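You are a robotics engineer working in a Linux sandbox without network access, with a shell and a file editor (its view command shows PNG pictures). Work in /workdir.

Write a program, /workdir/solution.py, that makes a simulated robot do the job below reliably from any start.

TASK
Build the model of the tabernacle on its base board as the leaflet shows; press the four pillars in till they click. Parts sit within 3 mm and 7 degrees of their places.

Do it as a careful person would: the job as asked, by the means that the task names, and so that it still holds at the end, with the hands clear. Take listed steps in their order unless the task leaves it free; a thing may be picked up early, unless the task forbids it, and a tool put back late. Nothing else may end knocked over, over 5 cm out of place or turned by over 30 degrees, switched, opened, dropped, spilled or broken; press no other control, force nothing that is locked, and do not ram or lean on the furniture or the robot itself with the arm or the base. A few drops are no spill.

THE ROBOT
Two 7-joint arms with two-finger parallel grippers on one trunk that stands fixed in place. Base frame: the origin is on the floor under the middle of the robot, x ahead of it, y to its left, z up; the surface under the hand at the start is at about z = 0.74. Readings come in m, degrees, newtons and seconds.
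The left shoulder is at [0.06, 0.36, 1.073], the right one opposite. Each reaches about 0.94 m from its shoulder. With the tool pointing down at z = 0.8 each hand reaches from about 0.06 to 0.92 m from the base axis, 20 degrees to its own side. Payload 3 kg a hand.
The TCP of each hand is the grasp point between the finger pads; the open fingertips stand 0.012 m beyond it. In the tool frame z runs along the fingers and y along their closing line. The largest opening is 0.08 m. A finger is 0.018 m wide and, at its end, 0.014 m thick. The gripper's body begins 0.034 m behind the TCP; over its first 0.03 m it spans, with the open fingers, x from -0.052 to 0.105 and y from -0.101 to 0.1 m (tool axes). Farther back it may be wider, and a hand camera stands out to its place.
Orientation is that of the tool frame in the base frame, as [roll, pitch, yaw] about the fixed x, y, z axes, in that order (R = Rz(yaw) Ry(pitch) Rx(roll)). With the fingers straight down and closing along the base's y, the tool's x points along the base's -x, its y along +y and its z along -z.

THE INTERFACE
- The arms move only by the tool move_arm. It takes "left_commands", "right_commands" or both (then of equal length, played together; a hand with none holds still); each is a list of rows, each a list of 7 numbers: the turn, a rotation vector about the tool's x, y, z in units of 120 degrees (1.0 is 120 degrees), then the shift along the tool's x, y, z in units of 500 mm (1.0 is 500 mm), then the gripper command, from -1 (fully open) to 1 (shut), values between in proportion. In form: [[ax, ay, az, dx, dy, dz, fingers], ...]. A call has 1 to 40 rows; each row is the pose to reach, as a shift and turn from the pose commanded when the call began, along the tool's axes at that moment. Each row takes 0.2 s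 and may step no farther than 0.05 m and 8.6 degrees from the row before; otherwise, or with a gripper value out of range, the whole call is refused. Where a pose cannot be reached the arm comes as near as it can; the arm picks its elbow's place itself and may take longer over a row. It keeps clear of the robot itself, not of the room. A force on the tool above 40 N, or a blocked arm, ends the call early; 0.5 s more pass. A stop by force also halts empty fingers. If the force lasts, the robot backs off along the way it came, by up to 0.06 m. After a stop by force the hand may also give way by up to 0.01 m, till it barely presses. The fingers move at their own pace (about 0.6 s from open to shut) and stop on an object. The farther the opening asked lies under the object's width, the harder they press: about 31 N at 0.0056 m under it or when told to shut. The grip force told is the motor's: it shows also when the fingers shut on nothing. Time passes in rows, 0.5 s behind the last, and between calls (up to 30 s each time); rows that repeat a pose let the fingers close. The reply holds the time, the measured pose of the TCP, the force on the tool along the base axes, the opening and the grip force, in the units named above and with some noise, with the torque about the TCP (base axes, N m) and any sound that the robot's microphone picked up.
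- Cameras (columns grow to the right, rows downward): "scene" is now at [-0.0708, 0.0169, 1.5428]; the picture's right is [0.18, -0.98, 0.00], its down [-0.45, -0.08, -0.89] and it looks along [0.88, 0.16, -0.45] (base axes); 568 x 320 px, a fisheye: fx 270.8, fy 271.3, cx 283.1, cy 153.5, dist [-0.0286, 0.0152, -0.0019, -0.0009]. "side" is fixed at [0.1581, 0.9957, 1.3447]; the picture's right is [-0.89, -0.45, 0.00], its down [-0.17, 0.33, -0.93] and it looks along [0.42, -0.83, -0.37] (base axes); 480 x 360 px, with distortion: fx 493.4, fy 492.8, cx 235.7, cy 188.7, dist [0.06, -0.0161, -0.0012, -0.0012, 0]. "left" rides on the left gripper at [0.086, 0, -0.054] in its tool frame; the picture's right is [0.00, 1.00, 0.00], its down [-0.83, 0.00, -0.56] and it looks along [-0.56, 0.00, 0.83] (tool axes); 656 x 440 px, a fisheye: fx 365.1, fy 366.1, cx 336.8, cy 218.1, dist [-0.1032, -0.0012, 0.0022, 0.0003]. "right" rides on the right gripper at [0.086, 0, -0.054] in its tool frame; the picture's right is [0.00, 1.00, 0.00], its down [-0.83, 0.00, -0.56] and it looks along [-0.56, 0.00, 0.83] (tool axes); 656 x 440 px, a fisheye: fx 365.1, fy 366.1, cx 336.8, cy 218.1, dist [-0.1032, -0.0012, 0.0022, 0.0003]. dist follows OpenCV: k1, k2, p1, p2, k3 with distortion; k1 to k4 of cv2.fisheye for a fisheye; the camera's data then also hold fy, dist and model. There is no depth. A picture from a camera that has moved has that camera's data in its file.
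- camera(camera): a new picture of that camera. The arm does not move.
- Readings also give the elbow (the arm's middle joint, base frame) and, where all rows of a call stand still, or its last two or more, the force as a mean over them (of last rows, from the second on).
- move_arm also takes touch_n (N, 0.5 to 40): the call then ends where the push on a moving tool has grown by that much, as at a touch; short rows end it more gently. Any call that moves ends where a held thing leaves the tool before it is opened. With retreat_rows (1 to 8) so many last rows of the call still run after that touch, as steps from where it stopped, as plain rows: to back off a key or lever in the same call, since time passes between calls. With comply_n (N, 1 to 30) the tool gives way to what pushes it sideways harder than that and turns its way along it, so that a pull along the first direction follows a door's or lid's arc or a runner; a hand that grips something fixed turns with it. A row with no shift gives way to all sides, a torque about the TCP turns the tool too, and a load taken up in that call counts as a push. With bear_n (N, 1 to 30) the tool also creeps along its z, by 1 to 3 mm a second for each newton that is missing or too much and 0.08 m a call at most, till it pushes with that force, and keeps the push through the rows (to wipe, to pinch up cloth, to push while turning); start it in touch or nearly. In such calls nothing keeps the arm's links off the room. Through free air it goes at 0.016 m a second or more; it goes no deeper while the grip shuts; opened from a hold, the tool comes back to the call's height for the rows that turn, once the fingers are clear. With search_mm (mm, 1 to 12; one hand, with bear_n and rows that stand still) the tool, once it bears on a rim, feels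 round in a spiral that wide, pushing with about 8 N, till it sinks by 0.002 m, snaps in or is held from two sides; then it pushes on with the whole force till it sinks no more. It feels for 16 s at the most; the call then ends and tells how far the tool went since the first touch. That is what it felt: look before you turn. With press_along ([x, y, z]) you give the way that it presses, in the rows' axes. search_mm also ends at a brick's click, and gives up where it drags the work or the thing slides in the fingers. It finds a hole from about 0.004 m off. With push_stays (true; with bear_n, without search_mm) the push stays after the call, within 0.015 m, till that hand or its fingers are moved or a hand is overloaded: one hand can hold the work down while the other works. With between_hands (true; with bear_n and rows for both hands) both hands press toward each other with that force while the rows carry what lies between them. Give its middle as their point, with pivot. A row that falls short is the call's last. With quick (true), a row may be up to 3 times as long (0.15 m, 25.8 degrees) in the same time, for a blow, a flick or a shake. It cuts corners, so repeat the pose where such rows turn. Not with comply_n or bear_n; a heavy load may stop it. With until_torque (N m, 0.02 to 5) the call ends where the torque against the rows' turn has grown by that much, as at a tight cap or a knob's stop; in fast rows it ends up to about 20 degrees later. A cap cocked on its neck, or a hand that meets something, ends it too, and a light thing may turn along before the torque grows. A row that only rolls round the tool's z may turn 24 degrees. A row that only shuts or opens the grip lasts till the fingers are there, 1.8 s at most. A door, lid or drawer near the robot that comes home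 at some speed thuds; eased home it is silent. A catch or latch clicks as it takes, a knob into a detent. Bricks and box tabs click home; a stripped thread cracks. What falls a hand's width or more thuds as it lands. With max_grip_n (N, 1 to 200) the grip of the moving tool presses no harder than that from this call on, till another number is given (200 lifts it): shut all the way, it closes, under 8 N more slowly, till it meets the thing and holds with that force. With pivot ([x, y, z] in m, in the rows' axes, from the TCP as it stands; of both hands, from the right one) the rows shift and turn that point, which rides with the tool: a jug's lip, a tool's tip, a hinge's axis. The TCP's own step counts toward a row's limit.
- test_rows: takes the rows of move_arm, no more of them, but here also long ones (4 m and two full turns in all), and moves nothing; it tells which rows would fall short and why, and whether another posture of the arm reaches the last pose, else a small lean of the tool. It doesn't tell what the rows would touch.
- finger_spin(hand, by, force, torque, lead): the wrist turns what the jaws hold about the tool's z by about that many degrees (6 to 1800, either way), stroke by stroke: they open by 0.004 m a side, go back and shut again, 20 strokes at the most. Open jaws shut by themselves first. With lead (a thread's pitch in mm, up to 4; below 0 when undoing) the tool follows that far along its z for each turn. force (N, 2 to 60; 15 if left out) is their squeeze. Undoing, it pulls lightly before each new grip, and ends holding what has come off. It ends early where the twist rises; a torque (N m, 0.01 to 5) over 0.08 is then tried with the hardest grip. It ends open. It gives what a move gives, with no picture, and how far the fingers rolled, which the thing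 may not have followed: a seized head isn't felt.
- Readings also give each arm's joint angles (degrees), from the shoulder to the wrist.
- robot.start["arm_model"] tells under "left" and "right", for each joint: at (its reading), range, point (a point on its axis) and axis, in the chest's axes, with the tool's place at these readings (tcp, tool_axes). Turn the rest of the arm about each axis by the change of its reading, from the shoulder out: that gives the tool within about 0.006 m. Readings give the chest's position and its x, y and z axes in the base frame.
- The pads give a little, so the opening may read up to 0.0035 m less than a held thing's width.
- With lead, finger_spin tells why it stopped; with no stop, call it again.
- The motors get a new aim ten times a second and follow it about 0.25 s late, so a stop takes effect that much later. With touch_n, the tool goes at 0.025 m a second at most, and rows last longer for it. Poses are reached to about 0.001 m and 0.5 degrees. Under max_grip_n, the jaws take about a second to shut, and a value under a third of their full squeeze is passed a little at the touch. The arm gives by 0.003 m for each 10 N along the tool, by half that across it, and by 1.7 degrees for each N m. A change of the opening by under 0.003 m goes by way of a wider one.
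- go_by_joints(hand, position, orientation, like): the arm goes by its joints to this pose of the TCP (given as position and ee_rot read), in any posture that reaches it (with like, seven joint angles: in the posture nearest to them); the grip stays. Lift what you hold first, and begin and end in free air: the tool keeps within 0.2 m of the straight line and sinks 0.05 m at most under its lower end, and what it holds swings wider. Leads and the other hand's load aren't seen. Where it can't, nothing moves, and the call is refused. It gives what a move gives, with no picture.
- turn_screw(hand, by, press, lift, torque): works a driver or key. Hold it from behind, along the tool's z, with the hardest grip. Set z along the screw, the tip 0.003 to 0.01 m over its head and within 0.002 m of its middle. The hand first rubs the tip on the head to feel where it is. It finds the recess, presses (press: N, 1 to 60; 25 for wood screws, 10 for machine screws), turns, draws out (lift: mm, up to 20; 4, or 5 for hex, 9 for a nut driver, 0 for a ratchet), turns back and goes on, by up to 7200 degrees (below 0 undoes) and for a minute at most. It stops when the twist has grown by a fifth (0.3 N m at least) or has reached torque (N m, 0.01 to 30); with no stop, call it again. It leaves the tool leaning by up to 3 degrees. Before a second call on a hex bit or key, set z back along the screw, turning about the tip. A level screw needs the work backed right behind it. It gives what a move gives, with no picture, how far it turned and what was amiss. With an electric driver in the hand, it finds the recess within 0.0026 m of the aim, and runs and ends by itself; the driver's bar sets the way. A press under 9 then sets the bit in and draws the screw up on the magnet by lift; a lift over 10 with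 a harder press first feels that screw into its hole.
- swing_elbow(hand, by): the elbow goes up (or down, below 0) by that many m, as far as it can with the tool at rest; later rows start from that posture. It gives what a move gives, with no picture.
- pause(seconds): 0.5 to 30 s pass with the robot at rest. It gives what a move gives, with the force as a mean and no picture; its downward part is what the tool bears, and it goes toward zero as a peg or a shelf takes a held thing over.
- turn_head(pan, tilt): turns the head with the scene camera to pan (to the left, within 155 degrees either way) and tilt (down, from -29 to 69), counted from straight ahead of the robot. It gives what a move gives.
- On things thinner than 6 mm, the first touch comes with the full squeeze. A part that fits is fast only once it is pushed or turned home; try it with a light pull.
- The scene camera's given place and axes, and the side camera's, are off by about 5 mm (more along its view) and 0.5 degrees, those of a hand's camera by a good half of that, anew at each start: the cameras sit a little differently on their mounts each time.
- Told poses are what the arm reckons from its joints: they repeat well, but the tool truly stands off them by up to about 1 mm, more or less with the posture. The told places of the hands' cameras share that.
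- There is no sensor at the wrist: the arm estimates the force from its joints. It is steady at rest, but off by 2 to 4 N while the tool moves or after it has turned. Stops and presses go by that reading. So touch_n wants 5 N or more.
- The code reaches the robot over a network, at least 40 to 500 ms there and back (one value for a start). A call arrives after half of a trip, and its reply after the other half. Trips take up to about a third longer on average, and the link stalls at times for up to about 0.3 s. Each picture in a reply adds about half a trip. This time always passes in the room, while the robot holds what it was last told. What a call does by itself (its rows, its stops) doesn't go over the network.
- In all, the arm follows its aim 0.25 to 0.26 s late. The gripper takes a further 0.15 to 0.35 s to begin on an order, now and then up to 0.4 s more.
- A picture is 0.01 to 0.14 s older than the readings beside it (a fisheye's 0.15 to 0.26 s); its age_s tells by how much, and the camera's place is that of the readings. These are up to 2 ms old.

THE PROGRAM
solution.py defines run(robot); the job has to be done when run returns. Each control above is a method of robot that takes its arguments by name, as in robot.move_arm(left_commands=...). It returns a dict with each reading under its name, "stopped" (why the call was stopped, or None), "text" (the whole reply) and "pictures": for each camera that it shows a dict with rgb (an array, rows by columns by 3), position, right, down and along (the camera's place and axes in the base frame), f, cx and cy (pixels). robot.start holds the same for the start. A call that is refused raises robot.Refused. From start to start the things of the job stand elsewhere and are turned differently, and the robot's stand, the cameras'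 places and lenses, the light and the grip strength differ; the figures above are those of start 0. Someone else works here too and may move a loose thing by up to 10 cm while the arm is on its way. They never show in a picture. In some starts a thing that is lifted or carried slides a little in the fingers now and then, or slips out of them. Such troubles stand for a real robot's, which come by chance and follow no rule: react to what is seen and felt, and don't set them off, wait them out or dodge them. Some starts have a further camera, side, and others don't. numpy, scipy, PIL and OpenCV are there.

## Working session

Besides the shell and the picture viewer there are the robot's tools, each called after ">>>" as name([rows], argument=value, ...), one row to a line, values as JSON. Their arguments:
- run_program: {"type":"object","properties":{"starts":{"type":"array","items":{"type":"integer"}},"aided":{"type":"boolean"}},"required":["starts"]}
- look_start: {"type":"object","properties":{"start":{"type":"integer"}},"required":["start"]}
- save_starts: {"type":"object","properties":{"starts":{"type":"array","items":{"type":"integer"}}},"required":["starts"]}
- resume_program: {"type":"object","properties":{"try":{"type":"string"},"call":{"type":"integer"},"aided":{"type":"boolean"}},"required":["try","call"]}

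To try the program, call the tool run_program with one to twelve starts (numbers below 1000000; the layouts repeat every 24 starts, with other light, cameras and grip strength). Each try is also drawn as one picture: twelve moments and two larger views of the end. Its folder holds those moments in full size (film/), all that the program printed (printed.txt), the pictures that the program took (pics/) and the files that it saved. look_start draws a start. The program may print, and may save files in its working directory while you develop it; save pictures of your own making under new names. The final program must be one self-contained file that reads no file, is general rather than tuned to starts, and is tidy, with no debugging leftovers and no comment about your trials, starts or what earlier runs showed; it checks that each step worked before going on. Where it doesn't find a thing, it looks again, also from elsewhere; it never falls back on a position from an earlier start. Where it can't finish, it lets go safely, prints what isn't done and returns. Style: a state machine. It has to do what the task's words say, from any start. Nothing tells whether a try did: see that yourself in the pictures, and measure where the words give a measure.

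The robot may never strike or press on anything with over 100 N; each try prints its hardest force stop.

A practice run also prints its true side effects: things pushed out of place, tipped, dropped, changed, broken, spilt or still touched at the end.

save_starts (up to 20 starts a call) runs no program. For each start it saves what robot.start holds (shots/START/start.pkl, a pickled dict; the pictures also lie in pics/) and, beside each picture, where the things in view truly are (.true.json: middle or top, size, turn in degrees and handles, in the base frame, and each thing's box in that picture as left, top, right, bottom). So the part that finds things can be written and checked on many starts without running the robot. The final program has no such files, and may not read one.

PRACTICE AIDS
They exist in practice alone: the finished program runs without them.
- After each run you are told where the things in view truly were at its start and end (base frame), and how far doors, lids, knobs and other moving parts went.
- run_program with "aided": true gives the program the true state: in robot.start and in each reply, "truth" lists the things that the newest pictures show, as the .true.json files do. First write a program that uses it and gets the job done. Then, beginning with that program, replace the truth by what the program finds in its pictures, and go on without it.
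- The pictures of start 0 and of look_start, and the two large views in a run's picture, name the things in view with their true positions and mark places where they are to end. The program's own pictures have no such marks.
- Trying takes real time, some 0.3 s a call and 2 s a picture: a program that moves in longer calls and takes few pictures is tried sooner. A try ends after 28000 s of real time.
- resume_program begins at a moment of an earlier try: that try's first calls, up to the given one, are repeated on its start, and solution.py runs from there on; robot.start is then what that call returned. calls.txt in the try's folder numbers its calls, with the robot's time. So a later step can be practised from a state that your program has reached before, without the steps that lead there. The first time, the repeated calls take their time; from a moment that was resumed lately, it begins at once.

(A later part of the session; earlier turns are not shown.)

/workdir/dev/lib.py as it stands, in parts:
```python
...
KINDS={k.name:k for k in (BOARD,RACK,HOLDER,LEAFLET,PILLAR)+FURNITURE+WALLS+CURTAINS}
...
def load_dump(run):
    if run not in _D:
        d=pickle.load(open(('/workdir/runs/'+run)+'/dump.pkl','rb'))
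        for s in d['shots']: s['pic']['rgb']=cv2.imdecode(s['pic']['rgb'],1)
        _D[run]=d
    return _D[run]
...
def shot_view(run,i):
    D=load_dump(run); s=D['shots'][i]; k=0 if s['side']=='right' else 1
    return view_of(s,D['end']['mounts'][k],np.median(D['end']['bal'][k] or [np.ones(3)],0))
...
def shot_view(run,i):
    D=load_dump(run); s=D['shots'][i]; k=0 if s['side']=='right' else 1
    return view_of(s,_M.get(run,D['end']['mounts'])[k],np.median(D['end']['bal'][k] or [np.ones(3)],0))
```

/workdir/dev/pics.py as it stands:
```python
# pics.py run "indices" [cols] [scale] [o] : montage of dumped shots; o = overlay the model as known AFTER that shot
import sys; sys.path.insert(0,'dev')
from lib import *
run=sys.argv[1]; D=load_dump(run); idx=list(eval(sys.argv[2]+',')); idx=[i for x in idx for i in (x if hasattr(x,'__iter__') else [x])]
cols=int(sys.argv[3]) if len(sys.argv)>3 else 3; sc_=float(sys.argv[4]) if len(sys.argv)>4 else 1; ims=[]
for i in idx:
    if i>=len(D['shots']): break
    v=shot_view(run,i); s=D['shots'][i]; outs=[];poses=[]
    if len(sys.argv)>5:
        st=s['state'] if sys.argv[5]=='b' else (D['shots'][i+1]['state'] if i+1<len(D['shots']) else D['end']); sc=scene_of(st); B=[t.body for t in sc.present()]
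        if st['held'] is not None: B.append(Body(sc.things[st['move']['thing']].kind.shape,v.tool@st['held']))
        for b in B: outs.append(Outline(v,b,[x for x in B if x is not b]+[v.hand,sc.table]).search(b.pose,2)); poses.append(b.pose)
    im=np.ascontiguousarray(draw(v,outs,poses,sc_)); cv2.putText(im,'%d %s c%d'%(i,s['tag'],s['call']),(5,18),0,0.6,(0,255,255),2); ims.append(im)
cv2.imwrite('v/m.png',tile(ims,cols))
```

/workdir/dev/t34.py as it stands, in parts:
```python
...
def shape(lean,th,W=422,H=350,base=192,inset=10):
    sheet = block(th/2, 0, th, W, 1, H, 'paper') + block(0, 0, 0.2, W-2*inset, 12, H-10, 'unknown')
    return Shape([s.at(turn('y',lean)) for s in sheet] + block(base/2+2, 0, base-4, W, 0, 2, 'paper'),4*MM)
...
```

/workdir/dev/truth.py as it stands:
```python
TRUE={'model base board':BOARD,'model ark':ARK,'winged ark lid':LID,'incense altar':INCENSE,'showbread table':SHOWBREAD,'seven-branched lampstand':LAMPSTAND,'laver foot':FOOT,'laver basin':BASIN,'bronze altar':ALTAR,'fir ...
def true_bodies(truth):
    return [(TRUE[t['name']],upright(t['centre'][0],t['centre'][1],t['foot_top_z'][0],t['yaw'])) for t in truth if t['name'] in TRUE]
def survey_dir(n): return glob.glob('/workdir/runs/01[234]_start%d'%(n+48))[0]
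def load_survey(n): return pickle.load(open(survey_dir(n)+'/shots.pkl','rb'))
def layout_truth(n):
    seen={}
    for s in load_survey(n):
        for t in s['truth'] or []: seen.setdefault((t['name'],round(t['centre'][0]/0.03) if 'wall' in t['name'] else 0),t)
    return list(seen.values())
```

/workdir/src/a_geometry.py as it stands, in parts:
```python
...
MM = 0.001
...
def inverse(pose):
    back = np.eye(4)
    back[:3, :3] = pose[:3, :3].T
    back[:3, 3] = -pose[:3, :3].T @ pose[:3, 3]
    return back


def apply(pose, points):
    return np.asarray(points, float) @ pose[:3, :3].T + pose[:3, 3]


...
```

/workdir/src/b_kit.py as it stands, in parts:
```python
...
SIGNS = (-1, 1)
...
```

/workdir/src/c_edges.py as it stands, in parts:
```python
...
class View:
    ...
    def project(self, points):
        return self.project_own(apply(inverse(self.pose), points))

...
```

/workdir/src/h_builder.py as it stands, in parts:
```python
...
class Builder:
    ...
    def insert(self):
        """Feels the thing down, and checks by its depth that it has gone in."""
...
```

>>> run_program(starts=[120,121,122,123,124,125,126,127,128,129])

```text
start 120: the program ran to its end; ended at 1801 s after 1042 calls; force stops 0; side effects: none; picture: runs/032_start120/film.png
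truly, at the start (base frame, m): model base board middle [0.755, -0.108, 0.755], turned -90.0 degrees; model ark middle [0.616, 0.153, 0.752], turned 39.0 degrees; winged ark lid middle [0.691, -0.37, 0.753], turned 150.0 degrees; incense altar middle [0.599, -0.239, 0.757], turned 27.0 degrees; showbread table middle [0.639, -0.458, 0.756], turned 73.0 degrees; seven-branched lampstand middle [0.576, -0.084, 0.764], turned -27.0 degrees; laver foot middle [0.928, 0.254, 0.753], turned 10.0 degrees; laver basin middle [0.763, -0.443, 0.749], turned -139.0 degrees; bronze altar middle [0.63, -0.169, 0.757], turned -167.0 degrees; fire grate middle [0.842, -0.477, 0.754], turned 120.0 degrees; end wall panel middle [0.771, 0.156, 0.783], turned -91.0 degrees; short wall panel middle [0.701, 0.157, 0.783], turned -91.0 degrees; short wall panel middle [0.806, 0.155, 0.783], turned -91.0 degrees; long wall panel middle [0.736, 0.156, 0.783], turned -91.0 degrees; long wall panel middle [0.841, 0.154, 0.783], turned -91.0 degrees; purple veil panel middle [0.876, 0.154, 0.78], turned -91.0 degrees
truly, at the end (base frame, m): model base board middle [0.712, -0.109, 0.755], turned -90.0 degrees; model ark middle [0.711, 0.017, 0.767], turned 90.0 degrees; winged ark lid middle [0.711, 0.016, 0.786], turned -90.0 degrees; incense altar middle [0.711, -0.057, 0.772], turned 90.0 degrees; showbread table middle [0.732, -0.113, 0.771], turned -90.0 degrees; seven-branched lampstand middle [0.692, -0.113, 0.779], turned -89.0 degrees; laver foot middle [0.713, -0.206, 0.768], turned 43.0 degrees; laver basin middle [0.713, -0.206, 0.784], turned -118.0 degrees; bronze altar middle [0.713, -0.258, 0.772], turned -180.0 degrees; fire grate middle [0.713, -0.257, 0.792], turned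 -180.0 degrees; end wall panel middle [0.711, 0.055, 0.798], turned -179.0 degrees; short wall panel middle [0.665, 0.016, 0.798], turned -90.0 degrees; short wall panel middle [0.757, 0.017, 0.798], turned -89.0 degrees; long wall panel middle [0.758, -0.096, 0.798], turned -90.0 degrees; long wall panel middle [0.666, -0.097, 0.798], turned -90.0 degrees; purple veil panel middle [0.711, -0.027, 0.81], turned -179.0 degrees
[263] a move ended early: it found no way there; nothing moved
calls 1042 sim 1801 s real 1672 s open seats 0

start 121: the program ran to its end; ended at 1184 s after 876 calls; force stops 0; side effects: none; picture: runs/032_start121/film.png
truly, at the start (base frame, m): model base board middle [0.755, -0.158, 0.755], turned -90.0 degrees; model ark middle [0.623, -0.406, 0.752], turned 69.0 degrees; winged ark lid middle [0.629, -0.221, 0.753], turned 68.0 degrees; incense altar middle [0.624, -0.089, 0.757], turned -25.0 degrees; showbread table middle [0.816, -0.473, 0.756], turned 0.0 degrees; seven-branched lampstand middle [0.559, -0.164, 0.764], turned 136.0 degrees; laver foot middle [0.607, 0.053, 0.753], turned -48.0 degrees; laver basin middle [0.573, -0.538, 0.749], turned 21.0 degrees; bronze altar middle [0.742, -0.488, 0.757], turned 162.0 degrees; fire grate middle [0.769, -0.41, 0.754], turned -142.0 degrees; end wall panel middle [0.738, 0.125, 0.783], turned -98.0 degrees; short wall panel middle [0.668, 0.134, 0.783], turned -98.0 degrees; short wall panel middle [0.772, 0.12, 0.783], turned -98.0 degrees; long wall panel middle [0.703, 0.129, 0.783], turned -98.0 degrees; long wall panel middle [0.807, 0.115, 0.783], turned -98.0 degrees; purple veil panel middle [0.842, 0.111, 0.78], turned -98.0 degrees
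truly, at the end (base frame, m): model base board middle [0.712, -0.158, 0.755], turned -90.0 degrees; model ark middle [0.711, -0.032, 0.767], turned 90.0 degrees; winged ark lid middle [0.712, -0.033, 0.786], turned 90.0 degrees; incense altar middle [0.711, -0.106, 0.772], turned 0.0 degrees; showbread table middle [0.732, -0.162, 0.771], turned 90.0 degrees; seven-branched lampstand middle [0.692, -0.162, 0.779], turned 90.0 degrees; laver foot middle [0.713, -0.255, 0.768], turned -46.0 degrees; laver basin middle [0.713, -0.255, 0.784], turned 55.0 degrees; bronze altar middle [0.713, -0.307, 0.772], turned -180.0 degrees; fire grate middle [0.713, -0.306, 0.792], turned -180.0 degrees; end wall panel middle [0.711, 0.006, 0.798], turned -180.0 degrees; short wall panel middle [0.757, -0.032, 0.798], turned -90.0 degrees; short wall panel middle [0.665, -0.033, 0.798], turned -90.0 degrees; long wall panel middle [0.758, -0.146, 0.798], turned -90.0 degrees; long wall panel middle [0.666, -0.147, 0.798], turned -90.0 degrees; purple veil panel middle [0.711, -0.076, 0.81], turned 180.0 degrees
calls 876 sim 1184 s real 1099 s open seats 0

start 122: the program ran to its end; ended at 1669 s after 1129 calls; force stops 0; side effects: none; picture: runs/032_start122/film.png
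truly, at the start (base frame, m): model base board middle [0.798, -0.198, 0.755], turned -89.0 degrees; model ark middle [0.621, -0.156, 0.752], turned 151.0 degrees; winged ark lid middle [0.657, -0.102, 0.753], turned 94.0 degrees; incense altar middle [0.669, -0.306, 0.757], turned -87.0 degrees; showbread table middle [0.627, -0.258, 0.756], turned -177.0 degrees; seven-branched lampstand middle [0.682, -0.037, 0.764], turned 55.0 degrees; laver foot middle [0.625, -0.012, 0.753], turned 116.0 degrees; laver basin middle [0.805, -0.58, 0.749], turned -13.0 degrees; bronze altar middle [0.796, -0.472, 0.757], turned 134.0 degrees; fire grate middle [0.676, -0.532, 0.754], turned -80.0 degrees; end wall panel middle [0.731, 0.081, 0.783], turned -83.0 degrees; short wall panel middle [0.662, 0.073, 0.783], turned -83.0 degrees; short wall panel middle [0.766, 0.085, 0.783], turned -83.0 degrees; long wall panel middle [0.697, 0.077, 0.783], turned -83.0 degrees; long wall panel middle [0.801, 0.089, 0.783], turned -83.0 degrees; purple veil panel middle [0.836, 0.093, 0.78], turned -83.0 degrees
truly, at the end (base frame, m): model base board middle [0.776, -0.197, 0.755], turned -88.0 degrees; model ark middle [0.772, -0.071, 0.767], turned -88.0 degrees; winged ark lid middle [0.773, -0.071, 0.786], turned 92.0 degrees; incense altar middle [0.775, -0.144, 0.772], turned 2.0 degrees; showbread table middle [0.796, -0.2, 0.771], turned -88.0 degrees; seven-branched lampstand middle [0.757, -0.202, 0.779], turned 92.0 degrees; laver foot middle [0.779, -0.294, 0.768], turned 43.0 degrees; laver basin middle [0.78, -0.294, 0.784], turned 3.0 degrees; bronze altar middle [0.781, -0.345, 0.772], turned -178.0 degrees; fire grate middle [0.781, -0.345, 0.792], turned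 -88.0 degrees; end wall panel middle [0.771, -0.033, 0.798], turned -178.0 degrees; short wall panel middle [0.818, -0.069, 0.798], turned -88.0 degrees; short wall panel middle [0.635, 0.033, 0.783], turned -82.0 degrees; long wall panel middle [0.822, -0.183, 0.798], turned 92.0 degrees; long wall panel middle [0.77, 0.086, 0.783], turned -82.0 degrees; purple veil panel middle [0.804, 0.09, 0.78], turned -82.0 degrees
[592] the long wall left the hand
[751] a move ended early: something is in the way of the short wall
[772] a move ended early: something is in the way of the short wall
[883] a move ended early: the short wall does not go in
[1004] a move ended early: the short wall does not go in
[1124] a move ended early: the short wall does not go in
not done: short wall, long wall, red screen, purple veil
calls 1129 sim 1669 s real 1669 s open seats 4

start 123: the program ran to its end; ended at 1837 s after 1339 calls; force stops 0; side effects: none; picture: runs/032_start123/film.png
truly, at the start (base frame, m): model base board middle [0.796, -0.106, 0.755], turned -92.0 degrees; model ark middle [0.62, 0.137, 0.752], turned 15.0 degrees; winged ark lid middle [0.837, -0.418, 0.753], turned -101.0 degrees; incense altar middle [0.664, 0.026, 0.757], turned 160.0 degrees; showbread table middle [0.647, -0.06, 0.756], turned -85.0 degrees; seven-branched lampstand middle [0.639, -0.189, 0.764], turned 26.0 degrees; laver foot middle [0.664, -0.114, 0.753], turned -74.0 degrees; laver basin middle [0.679, -0.484, 0.749], turned -1.0 degrees; bronze altar middle [0.785, -0.36, 0.757], turned -65.0 degrees; fire grate middle [0.743, -0.436, 0.754], turned -19.0 degrees; end wall panel middle [0.749, 0.193, 0.783], turned -90.0 degrees; short wall panel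 middle [0.679, 0.193, 0.783], turned -90.0 degrees; short wall panel middle [0.784, 0.193, 0.783], turned -90.0 degrees; long wall panel middle [0.714, 0.193, 0.783], turned -90.0 degrees; long wall panel middle [0.819, 0.194, 0.783], turned -90.0 degrees; purple veil panel middle [0.854, 0.194, 0.78], turned -90.0 degrees
truly, at the end (base frame, m): model base board middle [0.753, -0.106, 0.755], turned -91.0 degrees; model ark middle [0.755, 0.02, 0.767], turned -91.0 degrees; winged ark lid middle [0.756, 0.02, 0.786], turned -91.0 degrees; incense altar middle [0.754, -0.054, 0.772], turned 178.0 degrees; showbread table middle [0.773, -0.11, 0.771], turned -91.0 degrees; seven-branched lampstand middle [0.733, -0.109, 0.779], turned 89.0 degrees; laver foot middle [0.751, -0.202, 0.768], turned -74.0 degrees; laver basin middle [0.752, -0.202, 0.784], turned 42.0 degrees; bronze altar middle [0.75, -0.254, 0.772], turned -1.0 degrees; fire grate middle [0.751, -0.254, 0.792], turned -1.0 degrees; end wall panel middle [0.755, 0.058, 0.798], turned 179.0 degrees; short wall panel middle [0.709, 0.021, 0.798], turned -91.0 degrees; short wall panel middle [0.801, 0.02, 0.798], turned -91.0 degrees; long wall panel middle [0.799, -0.094, 0.798], turned -91.0 degrees; long wall panel middle [0.707, -0.093, 0.798], turned -91.0 degrees; purple veil panel middle [0.754, -0.023, 0.81], turned -1.0 degrees
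[339] the laver basin does not stand as it was seen
[910] the red screen does not stand as it was seen
[1009] the long wall is not seen in its seat
[1159] a move ended early: the long wall does not go in
[1265] the long wall is not seen in its seat
calls 1339 sim 1837 s real 2323 s open seats 0

start 124: the program ran to its end; ended at 1411 s after 1146 calls; force stops 0; side effects: none; picture: runs/032_start124/film.png
truly, at the start (base frame, m): model base board middle [0.756, -0.157, 0.755], turned -87.0 degrees; model ark middle [0.623, -0.259, 0.752], turned 168.0 degrees; winged ark lid middle [0.603, -0.118, 0.753], turned 15.0 degrees; incense altar middle [0.611, -0.163, 0.757], turned 75.0 degrees; showbread table middle [0.628, -0.008, 0.756], turned 56.0 degrees; seven-branched lampstand middle [0.705, -0.427, 0.764], turned -96.0 degrees; laver foot middle [0.545, 0.126, 0.753], turned 84.0 degrees; laver basin middle [0.842, -0.535, 0.749], turned -110.0 degrees; bronze altar middle [0.804, -0.385, 0.757], turned -13.0 degrees; fire grate middle [0.79, -0.523, 0.754], turned -98.0 degrees; end wall panel middle [0.677, 0.138, 0.783], turned -93.0 degrees; short wall panel middle [0.607, 0.142, 0.783], turned -93.0 degrees; short wall panel middle [0.712, 0.136, 0.783], turned -93.0 degrees; long wall panel middle [0.642, 0.14, 0.783], turned -93.0 degrees; long wall panel middle [0.747, 0.134, 0.783], turned -93.0 degrees; purple veil panel middle [0.782, 0.132, 0.78], turned -93.0 degrees
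truly, at the end (base frame, m): model base board middle [0.714, -0.157, 0.755], turned -86.0 degrees; model ark middle [0.705, -0.031, 0.767], turned -86.0 degrees; winged ark lid middle [0.705, -0.032, 0.786], turned 94.0 degrees; incense altar middle [0.71, -0.105, 0.772], turned 95.0 degrees; showbread table middle [0.734, -0.16, 0.771], turned 94.0 degrees; seven-branched lampstand middle [0.695, -0.162, 0.779], turned -85.0 degrees; laver foot middle [0.722, -0.253, 0.768], turned 31.0 degrees; laver basin middle [0.722, -0.253, 0.784], turned -87.0 degrees; bronze altar middle [0.725, -0.305, 0.772], turned 4.0 degrees; fire grate middle [0.726, -0.305, 0.792], turned -86.0 degrees; end wall panel middle [0.702, 0.007, 0.798], turned -176.0 degrees; short wall panel middle [0.75, -0.027, 0.798], turned -86.0 degrees; short wall panel middle [0.659, -0.035, 0.798], turned -86.0 degrees; long wall panel middle [0.759, -0.141, 0.798], turned -86.0 degrees; long wall panel middle [0.667, -0.149, 0.798], turned -86.0 degrees; purple veil panel middle [0.709, -0.074, 0.81], turned -176.0 degrees
[96] the bronze altar is not where it was
[345] a move ended early: the ark does not go in
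[446] a move ended early: the ark does not go in
calls 1146 sim 1411 s real 1385 s open seats 0

start 125: the program ran to its end; ended at 1362 s after 953 calls; force stops 0; side effects: none; picture: runs/032_start125/film.png
truly, at the start (base frame, m): model base board middle [0.755, -0.211, 0.755], turned -93.0 degrees; model ark middle [0.603, -0.189, 0.752], turned -154.0 degrees; winged ark lid middle [0.74, -0.521, 0.753], turned 118.0 degrees; incense altar middle [0.625, -0.296, 0.757], turned 81.0 degrees; showbread table middle [0.631, -0.119, 0.756], turned -108.0 degrees; seven-branched lampstand middle [0.627, -0.372, 0.764], turned -156.0 degrees; laver foot middle [0.668, 0.147, 0.753], turned -50.0 degrees; laver basin middle [0.842, -0.564, 0.749], turned 161.0 degrees; bronze altar middle [0.777, -0.459, 0.757], turned 78.0 degrees; fire grate middle [0.583, -0.603, 0.754], turned -104.0 degrees; end wall panel middle [0.638, 0.069, 0.783], turned -93.0 degrees; short wall panel middle [0.568, 0.073, 0.783], turned -93.0 degrees; short wall panel middle [0.673, 0.067, 0.783], turned -93.0 degrees; long wall panel middle [0.603, 0.071, 0.783], turned -93.0 degrees; long wall panel middle [0.708, 0.065, 0.783], turned -93.0 degrees; purple veil panel middle [0.743, 0.063, 0.78], turned -93.0 degrees
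truly, at the end (base frame, m): model base board middle [0.712, -0.211, 0.755], turned -92.0 degrees; model ark middle [0.718, -0.085, 0.767], turned -92.0 degrees; winged ark lid middle [0.718, -0.086, 0.786], turned -92.0 degrees; incense altar middle [0.714, -0.159, 0.772], turned 88.0 degrees; showbread table middle [0.733, -0.215, 0.771], turned -92.0 degrees; seven-branched lampstand middle [0.693, -0.214, 0.779], turned -92.0 degrees; laver foot middle [0.709, -0.308, 0.768], turned -83.0 degrees; laver basin middle [0.709, -0.308, 0.784], turned 155.0 degrees; bronze altar middle [0.707, -0.359, 0.772], turned 88.0 degrees; fire grate middle [0.707, -0.359, 0.792], turned -92.0 degrees; end wall panel middle [0.72, -0.047, 0.798], turned 177.0 degrees; short wall panel middle [0.672, -0.083, 0.798], turned -93.0 degrees; short wall panel middle [0.764, -0.087, 0.798], turned -93.0 degrees; long wall panel middle [0.667, -0.197, 0.798], turned -93.0 degrees; long wall panel middle [0.759, -0.201, 0.798], turned -92.0 degrees; purple veil panel middle [0.716, -0.129, 0.81], turned 177.0 degrees
[92] the bronze altar is not where it was
calls 953 sim 1362 s real 1338 s open seats 0

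start 126: the program ran to its end; ended at 1438 s after 998 calls; force stops 0; side effects: none; picture: runs/032_start126/film.png
truly, at the start (base frame, m): model base board middle [0.751, -0.101, 0.755], turned -89.0 degrees; model ark middle [0.573, 0.118, 0.752], turned 168.0 degrees; winged ark lid middle [0.629, -0.492, 0.753], turned 132.0 degrees; incense altar middle [0.644, -0.245, 0.757], turned -139.0 degrees; showbread table middle [0.631, -0.097, 0.756], turned 54.0 degrees; seven-branched lampstand middle [0.805, -0.372, 0.764], turned 52.0 degrees; laver foot middle [0.578, -0.032, 0.753], turned -114.0 degrees; laver basin middle [0.93, -0.441, 0.749], turned 121.0 degrees; bronze altar middle [0.711, -0.351, 0.757], turned 82.0 degrees; fire grate middle [0.562, -0.198, 0.754], turned -165.0 degrees; end wall panel middle [0.716, 0.161, 0.783], turned -83.0 degrees; short wall panel middle [0.647, 0.153, 0.783], turned -83.0 degrees; short wall panel middle [0.751, 0.165, 0.783], turned -83.0 degrees; long wall panel middle [0.681, 0.157, 0.783], turned -83.0 degrees; long wall panel middle [0.785, 0.17, 0.783], turned -83.0 degrees; purple veil panel middle [0.82, 0.174, 0.78], turned -83.0 degrees
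truly, at the end (base frame, m): model base board middle [0.71, -0.102, 0.755], turned -88.0 degrees; model ark middle [0.706, 0.024, 0.767], turned 92.0 degrees; winged ark lid middle [0.706, 0.023, 0.786], turned -88.0 degrees; incense altar middle [0.708, -0.05, 0.772], turned -88.0 degrees; showbread table middle [0.731, -0.105, 0.771], turned 92.0 degrees; seven-branched lampstand middle [0.691, -0.106, 0.779], turned 92.0 degrees; laver foot middle [0.714, -0.199, 0.768], turned -127.0 degrees; laver basin middle [0.715, -0.199, 0.784], turned 34.0 degrees; bronze altar middle [0.716, -0.25, 0.772], turned 92.0 degrees; fire grate middle [0.716, -0.25, 0.792], turned -178.0 degrees; end wall panel middle [0.705, 0.062, 0.798], turned -178.0 degrees; short wall panel middle [0.66, 0.022, 0.798], turned -88.0 degrees; short wall panel middle [0.752, 0.026, 0.798], turned -88.0 degrees; long wall panel middle [0.756, -0.088, 0.798], turned -88.0 degrees; long wall panel middle [0.664, -0.092, 0.798], turned -88.0 degrees; purple veil panel middle [0.708, -0.02, 0.81], turned -178.0 degrees
[218] the ark is not where it was
calls 998 sim 1438 s real 1409 s open seats 0

start 127: the program ran to its end; ended at 1308 s after 944 calls; force stops 0; side effects: none; picture: runs/032_start127/film.png
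truly, at the start (base frame, m): model base board middle [0.755, -0.208, 0.755], turned -90.0 degrees; model ark middle [0.616, -0.199, 0.752], turned 67.0 degrees; winged ark lid middle [0.785, -0.426, 0.753], turned 18.0 degrees; incense altar middle [0.612, -0.426, 0.757], turned -148.0 degrees; showbread table middle [0.59, -0.347, 0.756], turned 127.0 degrees; seven-branched lampstand middle [0.588, -0.029, 0.764], turned 44.0 degrees; laver foot middle [0.703, -0.003, 0.753], turned 87.0 degrees; laver basin middle [0.704, -0.587, 0.749], turned -4.0 degrees; bronze altar middle [0.793, -0.568, 0.757], turned 81.0 degrees; fire grate middle [0.607, -0.483, 0.754], turned -94.0 degrees; end wall panel middle [0.708, 0.081, 0.783], turned -84.0 degrees; short wall panel middle [0.638, 0.073, 0.783], turned -84.0 degrees; short wall panel middle [0.743, 0.084, 0.783], turned -84.0 degrees; long wall panel middle [0.673, 0.077, 0.783], turned -84.0 degrees; long wall panel middle [0.778, 0.088, 0.783], turned -84.0 degrees; purple veil panel middle [0.812, 0.092, 0.78], turned -84.0 degrees
truly, at the end (base frame, m): model base board middle [0.714, -0.207, 0.755], turned -89.0 degrees; model ark middle [0.713, -0.082, 0.767], turned 91.0 degrees; winged ark lid middle [0.714, -0.082, 0.786], turned 91.0 degrees; incense altar middle [0.713, -0.155, 0.772], turned -89.0 degrees; showbread table middle [0.734, -0.211, 0.771], turned 91.0 degrees; seven-branched lampstand middle [0.695, -0.212, 0.779], turned 91.0 degrees; laver foot middle [0.716, -0.304, 0.768], turned 72.0 degrees; laver basin middle [0.716, -0.304, 0.784], turned 44.0 degrees; bronze altar middle [0.716, -0.356, 0.772], turned 91.0 degrees; fire grate middle [0.716, -0.356, 0.792], turned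 -89.0 degrees; end wall panel middle [0.713, -0.043, 0.798], turned -179.0 degrees; short wall panel middle [0.667, -0.082, 0.798], turned -90.0 degrees; short wall panel middle [0.759, -0.081, 0.798], turned -89.0 degrees; long wall panel middle [0.76, -0.195, 0.798], turned -89.0 degrees; long wall panel middle [0.668, -0.196, 0.798], turned -89.0 degrees; purple veil panel middle [0.713, -0.125, 0.81], turned -180.0 degrees
calls 944 sim 1308 s real 1492 s open seats 0

start 128: the program ran to its end; ended at 1245 s after 947 calls; force stops 0; side effects: none; picture: runs/032_start128/film.png
truly, at the start (base frame, m): model base board middle [0.755, -0.158, 0.755], turned -90.0 degrees; model ark middle [0.618, -0.196, 0.752], turned 2.0 degrees; winged ark lid middle [0.89, -0.457, 0.753], turned -1.0 degrees; incense altar middle [0.625, -0.093, 0.757], turned 14.0 degrees; showbread table middle [0.833, -0.457, 0.756], turned -179.0 degrees; seven-branched lampstand middle [0.568, -0.406, 0.764], turned -84.0 degrees; laver foot middle [0.645, -0.137, 0.753], turned 84.0 degrees; laver basin middle [0.771, -0.398, 0.749], turned 54.0 degrees; bronze altar middle [0.665, -0.515, 0.757], turned 31.0 degrees; fire grate middle [0.779, -0.475, 0.754], turned 116.0 degrees; end wall panel middle [0.661, 0.108, 0.783], turned -94.0 degrees; short wall panel middle [0.591, 0.113, 0.783], turned -94.0 degrees; short wall panel middle [0.696, 0.106, 0.783], turned -94.0 degrees; long wall panel middle [0.626, 0.11, 0.783], turned -94.0 degrees; long wall panel middle [0.73, 0.103, 0.783], turned -94.0 degrees; purple veil panel middle [0.765, 0.101, 0.78], turned -94.0 degrees
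truly, at the end (base frame, m): model base board middle [0.711, -0.159, 0.755], turned -90.0 degrees; model ark middle [0.711, -0.033, 0.767], turned 90.0 degrees; winged ark lid middle [0.712, -0.034, 0.786], turned 90.0 degrees; incense altar middle [0.711, -0.107, 0.772], turned 0.0 degrees; showbread table middle [0.732, -0.163, 0.771], turned -90.0 degrees; seven-branched lampstand middle [0.692, -0.163, 0.779], turned -90.0 degrees; laver foot middle [0.712, -0.256, 0.768], turned 54.0 degrees; laver basin middle [0.712, -0.256, 0.784], turned 42.0 degrees; bronze altar middle [0.712, -0.308, 0.772], turned 90.0 degrees; fire grate middle [0.712, -0.307, 0.792], turned -180.0 degrees; end wall panel middle [0.711, 0.005, 0.798], turned -180.0 degrees; short wall panel middle [0.757, -0.033, 0.798], turned -90.0 degrees; short wall panel middle [0.665, -0.033, 0.798], turned -90.0 degrees; long wall panel middle [0.757, -0.146, 0.798], turned -90.0 degrees; long wall panel middle [0.666, -0.147, 0.798], turned -90.0 degrees; purple veil panel middle [0.711, -0.077, 0.81], turned -180.0 degrees
[112] the bronze altar does not stand as it was seen
calls 947 sim 1245 s real 1410 s open seats 0

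start 129: the program ran to its end; ended at 1810 s after 1243 calls; force stops 0; side effects: none; picture: runs/032_start129/film.png
truly, at the start (base frame, m): model base board middle [0.755, -0.158, 0.755], turned -90.0 degrees; model ark middle [0.607, -0.094, 0.752], turned 133.0 degrees; winged ark lid middle [0.766, -0.406, 0.753], turned 40.0 degrees; incense altar middle [0.621, -0.153, 0.757], turned 145.0 degrees; showbread table middle [0.604, -0.027, 0.756], turned 52.0 degrees; seven-branched lampstand middle [0.714, -0.443, 0.764], turned -43.0 degrees; laver foot middle [0.57, 0.102, 0.753], turned 154.0 degrees; laver basin middle [0.743, -0.519, 0.749], turned -151.0 degrees; bronze altar middle [0.668, -0.528, 0.757], turned -75.0 degrees; fire grate middle [0.849, -0.526, 0.754], turned 15.0 degrees; end wall panel middle [0.765, 0.113, 0.783], turned -90.0 degrees; short wall panel middle [0.695, 0.112, 0.783], turned -90.0 degrees; short wall panel middle [0.8, 0.113, 0.783], turned -90.0 degrees; long wall panel middle [0.73, 0.113, 0.783], turned -90.0 degrees; long wall panel middle [0.835, 0.114, 0.783], turned -90.0 degrees; purple veil panel middle [0.87, 0.114, 0.78], turned -90.0 degrees
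truly, at the end (base frame, m): model base board middle [0.712, -0.157, 0.755], turned -89.0 degrees; model ark middle [0.711, -0.031, 0.767], turned 91.0 degrees; winged ark lid middle [0.711, -0.031, 0.786], turned 91.0 degrees; incense altar middle [0.711, -0.105, 0.772], turned -179.0 degrees; showbread table middle [0.732, -0.16, 0.771], turned 91.0 degrees; seven-branched lampstand middle [0.692, -0.161, 0.779], turned -89.0 degrees; laver foot middle [0.713, -0.253, 0.768], turned 127.0 degrees; laver basin middle [0.714, -0.253, 0.784], turned -131.0 degrees; bronze altar middle [0.714, -0.305, 0.772], turned 1.0 degrees; fire grate middle [0.714, -0.305, 0.792], turned 1.0 degrees; end wall panel middle [0.71, 0.008, 0.798], turned -179.0 degrees; short wall panel middle [0.756, -0.03, 0.798], turned -89.0 degrees; short wall panel middle [0.664, -0.031, 0.798], turned -90.0 degrees; long wall panel middle [0.758, -0.144, 0.798], turned -89.0 degrees; long wall panel middle [0.666, -0.145, 0.798], turned -89.0 degrees; purple veil panel middle [0.711, -0.075, 0.81], turned -179.0 degrees
[106] the bronze altar left the hand
[281] the ark left the hand
[528] a move ended early: the fire grate does not go in
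[628] a move ended early: the fire grate does not go in
calls 1243 sim 1810 s real 1945 s open seats 0
```

```bash
cd /workdir; cp solution.py dev/sol_032.py; python3 dev/lg.py 032_start122 440 2000 s | cut -c1-900; python3 dev/lg.py 032_start122 700 800 f | cut -c1-600
```

```text
 [0.2 0.4 13.8] <call 454 touch heard: snap> [-0.8 -0.1 -0.3]
459 right pillar seat cost 0.0 slant 0 [0.5 -0.4 13.4] [0.8 0.2 6.1] <call 487 touch heard: snap> [0.1 0.5 -2.]
492 right pillar seat cost 0.0 slant 0 [-0.5 0.4 14.6] <call 519 touch heard: snap> [0.5 -0.4 -0.1]
524 right short wall SLIDE cost 2.8 slant 0
540 right short wall seat cost 4.3 slant 15 [0.2 -0.8 12.6] [0 0.4 0.2]
579 right long wall seat cost 1.2 slant 5 !!SETBACK the long wall left the hand RECOVER592 SEARCH594
614 right long wall seat cost 2.5 slant 10 [0.2 0.4 13.9] [0.5 0.8 0.4]
650 right end wall seat cost 1.2 slant 5 [0.4 -0.4 13.3] [0.2 -0.1 0.4]
686 left short wall seat cost 1.2 slant 15 [-0.2 0.1 13.] <call 720 heard: pop> [-0.1 0.6 13.1] [-1.6 -2.3 13.2] [0.8 0.8 17.6] [1.3 2.3 15.2] [0.9 0.9 16.9] !!SETBACK a move ended early: something is in the way of the short wall RECOVER751 [0 -0.2 16.1] [0.6 0.5 20.3] [1. -0.1 20] !!SETBACK a move ended early: something is in the way of the short wall RECOVER772 [-0.2 -0.6 10] [0.7 -1.2 9.5] [0.3 0.9 9.2] [1.3 0.3 9.1] [0.1 -0.4 9.3] [0.4 -2.1 9.4] [0.3 2.4 9.4] [1. -0.9 9.5] [0.5 1.8 9.1] [-0.5 -1.5 9.1] [1.2 1.9 8.9] !!SETBACK a move ended early: the short wall does not go in RECOVER883 [0 -0.1 10.9] [0.7 0.7 8.8] [0.6 -0.6 8.8] [0 1.9 8.9] [1.1 0.1 8.8] [-0.9 -0.3 8.9] [0.6 -1.8 8.7] [0 2.2 8.8] [1.2 -1.1 8.7] [-0.6 1. 8.7] [-0.4 -1.9 8.7] [1.1 1.8 8.8] !!SETBACK a move ended early: the short wall does not go in RECOVER1004 [-0.6 0.2 11.] [0.8 -0.6 8.4] [0.4 -1.2 8.7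] [0.1 0.9 8.3] [

LIFT 703 |p125 panel rack hand r4 q0.89 [0.1 0.1 -0.2] [0 -0.1 0] n434; panel rack hand r4 q0.15 [-1.7 0.3 -0.9] [-1.7 -0.6 -0.6] n479;
CARRY 706 |p126 B r2 q0.84 [-0.1 0.5 0.4] [0.1 0 -0.1] n262; planks x 2.6 z 0.3 tilt 0.0 share 0.83;
ALIGN 712 feel -> [-0.2 0.1 13.] F [0 0.2 -0.5] gap 4.6; |p127 B r2 q0.79 [-0.3 -0.1 0.4] [0 0 0] n218; planks x 4.0 z 1.2 tilt 0.0 share 0.83; |p128 B r2 q0.82 [-0.1 0.1 -0.1] [0 0 0] n248; planks x 5.1 z 1.3 tilt -0.5 share 0.83; call 720 move_arm stopped: heard: pop; feel -> [-0.1 0.6 13.1] F [-0.2 3. 1.7] gap 4.6; |p129 B r2 q0.79 [0.1 0 0.2] [0 0 0] n220; planks x 2.3 z 0.3 tilt -0.5 share 0.83;
INSERT 723 feel -> [-1.6 -2.3 13.2] F [0.5 3.7 1.6] gap 4.6; |p130 B r2 q0.80 [0.2 0 0] [0 0 0] n227; planks x 5.7 z 1.0 tilt -1.0 share 0.83;
ALIGN 736 feel -> [0.8 0.8 17.6] F [0.1 0.5 0.2] gap 4.6; |p131 B r2 q0.83 [-0.2 -0.2 0] [0 0 0] n199; planks x 0.0 z 0.0 tilt 0.0 share 0.83; feel -> [1.3 2.3 15.2] F [-1. 4.9 3.7] gap 4.6; |p132 B r2 q0.85 [0 0.2 -0.1] [0 0 0] n237; planks x 1.9 z 0.3 tilt -0.5 share 0.83; feel -> [0.9 0.9 16.9] F [0.3 2.4 1.9] gap 4.6; |p133 B r2 q0.80 [0.3 -0.2 0.3] [0 0 0.1] n198; planks x 5.6 z 2.7 tilt 0.0 share 0.67; SETBACK a move ended early: something is in the way of the short wall;
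RECOVER 751
CARRY 751 |p134 B r2 q0.85 [-0.4 0 -0.2] [0 0 0] n230; planks x 0.6 z -0.2 tilt 0.0 share 0.67;
ALIGN 755 feel -> [0 -0.2 16.1] F [-0.6 0 3.5] gap 4.6; |p135 B r2 q0.77 [0.2 0.1 -0.2] [0 0 0] n209; planks x 6.7 z 4.0 tilt -0.5 share 1.00; feel -> [0.6 0.5 20.3] F [0.2 0.4 0.9] gap 4.6; |p136 B r2 q0.82 [0.2 0.1 0.2] [0 0 0] n198; planks x 6.0 z 0.8 tilt 0.0 share 0.17; feel -> [1. -0.1 20] F [0.5 0.2 0.8] gap 4.6; |p137 B r2 q0.83 [-0.1 -0.2 -0.2] [0 0 0] n186; planks x 6.5 z 0.0 tilt -0.5 share 0.17; SETBACK a move ended early: something is in the way of the short wall;
RECOVER 772
CARRY 772 |p138 panel rack r2 q0.93 [0.2 0 0] [0.1 -0.1 0] n393; planks x 1.6 z -0.5 tilt 0.0 share 0.67;
ALIGN 777 feel -> [-0.2 -0.6 10] F [0.2 0.2 0.2] gap 4.6; |p139 panel rack r2 q0.92 [-0.3 -0.2 -0.1] [0 0 0.1] n365; planks x 0.4 z 0.0 tilt 0.0 share 0.17;
INSERT 781 feel -> [0.7 -1.2 9.5] F [-0.7 0 0] gap 4.6; |p140 panel rack r2 q0.92 [0.1 0 0.3] [0 0 0] n399; planks x 0.2 z 0.2 tilt 0.0 share 0.33;
ALIGN 791 |p141 panel rack r2 q0.89 [-0.3 -0.1 -0.2] [0 0 0] n380; planks x 0.2 z 0.5 tilt 0.0 share 0.33;
INSERT 794 feel -> [0.3 0.9 9.2] F [0.1 -0.4 0.7] gap 4.6; |p142 panel rack r2 q0.91 [0.3 0.2 -0.2] [0 0 0.1] n402; planks x 0.2 z 0.2 tilt 0.0 share 0.17;
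ALIGN 800 |p143 panel rack r2 q0.91 [-0.4 0 0.2] [0 0 -0.1] n386; planks x 0.2 z 0.5 tilt 0.0 share 0.33;
```

```bash
cd /workdir; python3 dev/lg.py 032_start122 686 703 f | cut -c1-600; python3 dev/pics.py 032_start122 "123,124,125,126,127,129" 3 0.8 o
```

```text
CHOOSE 686 => left short wall seat cost 1.2 slant 15 open 5/19 at [731.1 81. 745.3] to [725.8 -72.4 759.7] (0s);
APPROACH 686 |p123 panel rack r5 q0.89 [0.1 0.3 0.8] [0 0 0] n409; short wall r2 q0.86 [0.8 0 0] [0 0 0.2] n87; short wall r2 q0.21 [0.8 -0.3 -0.1] [0.6 0 -0.5] n92; short wall r2 q0.75 [0.7 0.5 0] [-3.6 0 0.1] n107; long wall r2 q0.69 [0.2 -0.1 -0.1] [-0.4 0 0] n119; long wall r2 q0.69 [0.2 -0.2 0] [3.5 0 0] n119; long wall r2 q0.27 [0.1 0.2 -0.1] [-0.7 0 0.1] n109;
GRASP 694 |p124 panel rack r2 q0.90 [0.1 0.2 0] [0 0 0] n440; short wall r2 q0.78 [0 -0.1 -0.3] [-0.2 0 0] n64; shut 4.6 for 4.5;
LIFT 703 |p125 panel rack hand r4 q0.89 [0.1 0.1 -0.2] [0 -0.1 0] n434; panel rack hand r4 q0.15 [-1.7 0.3 -0.9] [-1.7 -0.6 -0.6] n479;
```

View /workdir/v/m.png

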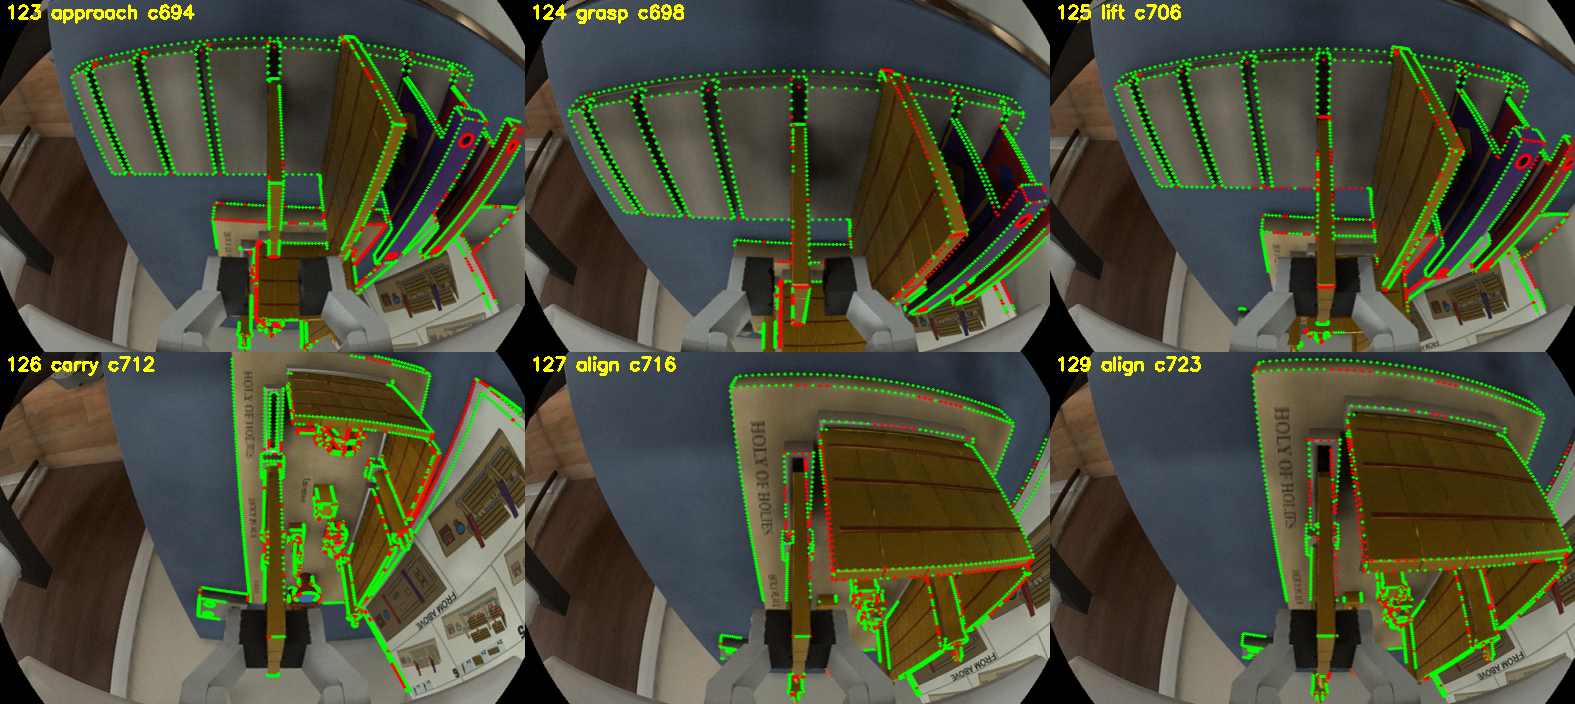

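```bash
cd /workdir; export OMP_NUM_THREADS=1; cat > dev/t40.py <<'E'
import sys; sys.path.insert(0,'dev')
from lib import *
run=sys.argv[1]; D=load_dump(run); ims=[]
for i in eval(sys.argv[2]):
    s=D['shots'][i]; st=s['state']; v=shot_view(run,i); kind=KINDS[st['things'][st['move']['thing']][0]]
    x0,x1=300,380; im=np.clip(v.rgb[60:440,x0:x1]*2.2,0,255).astype(np.uint8)[...,::-1]; im=np.ascontiguousarray(cv2.resize(im,None,fx=2.5,fy=2.5,interpolation=cv2.INTER_CUBIC))
    half,_,top=kind.shape.high/MM
    nxt=D['shots'][i+1]['state']['held']
    for H,c,dx in ((inverse(st['move']['grip']),(0,255,0),-40),(nxt,(0,0,255),40)):
        if H is None: continue
        pts=[(x,0,top) for x in np.linspace(-half,half,round(half/6.25)+1)]+[(sg*(half-k),0,z) for sg in SIGNS for k,z in ((0,10),(4,0))]
        for p in v.project(apply(v.tool@H,np.array(pts)*MM)):
            u=((p-[x0,60]+0.5)*2.5).astype(int); cv2.line(im,(u[0]+dx-12,u[1]),(u[0]+dx+12,u[1]),c,1)
    cv2.putText(im,'%d %s'%(i,s['tag']),(5,18),0,0.6,(0,255,255),2); ims.append(im)
cv2.imwrite('v/m.png',np.hstack(ims))
E
python3 dev/t40.py 032_start122 "[125,126,127,128,129,130,138]"
```

```text
(no output)
```

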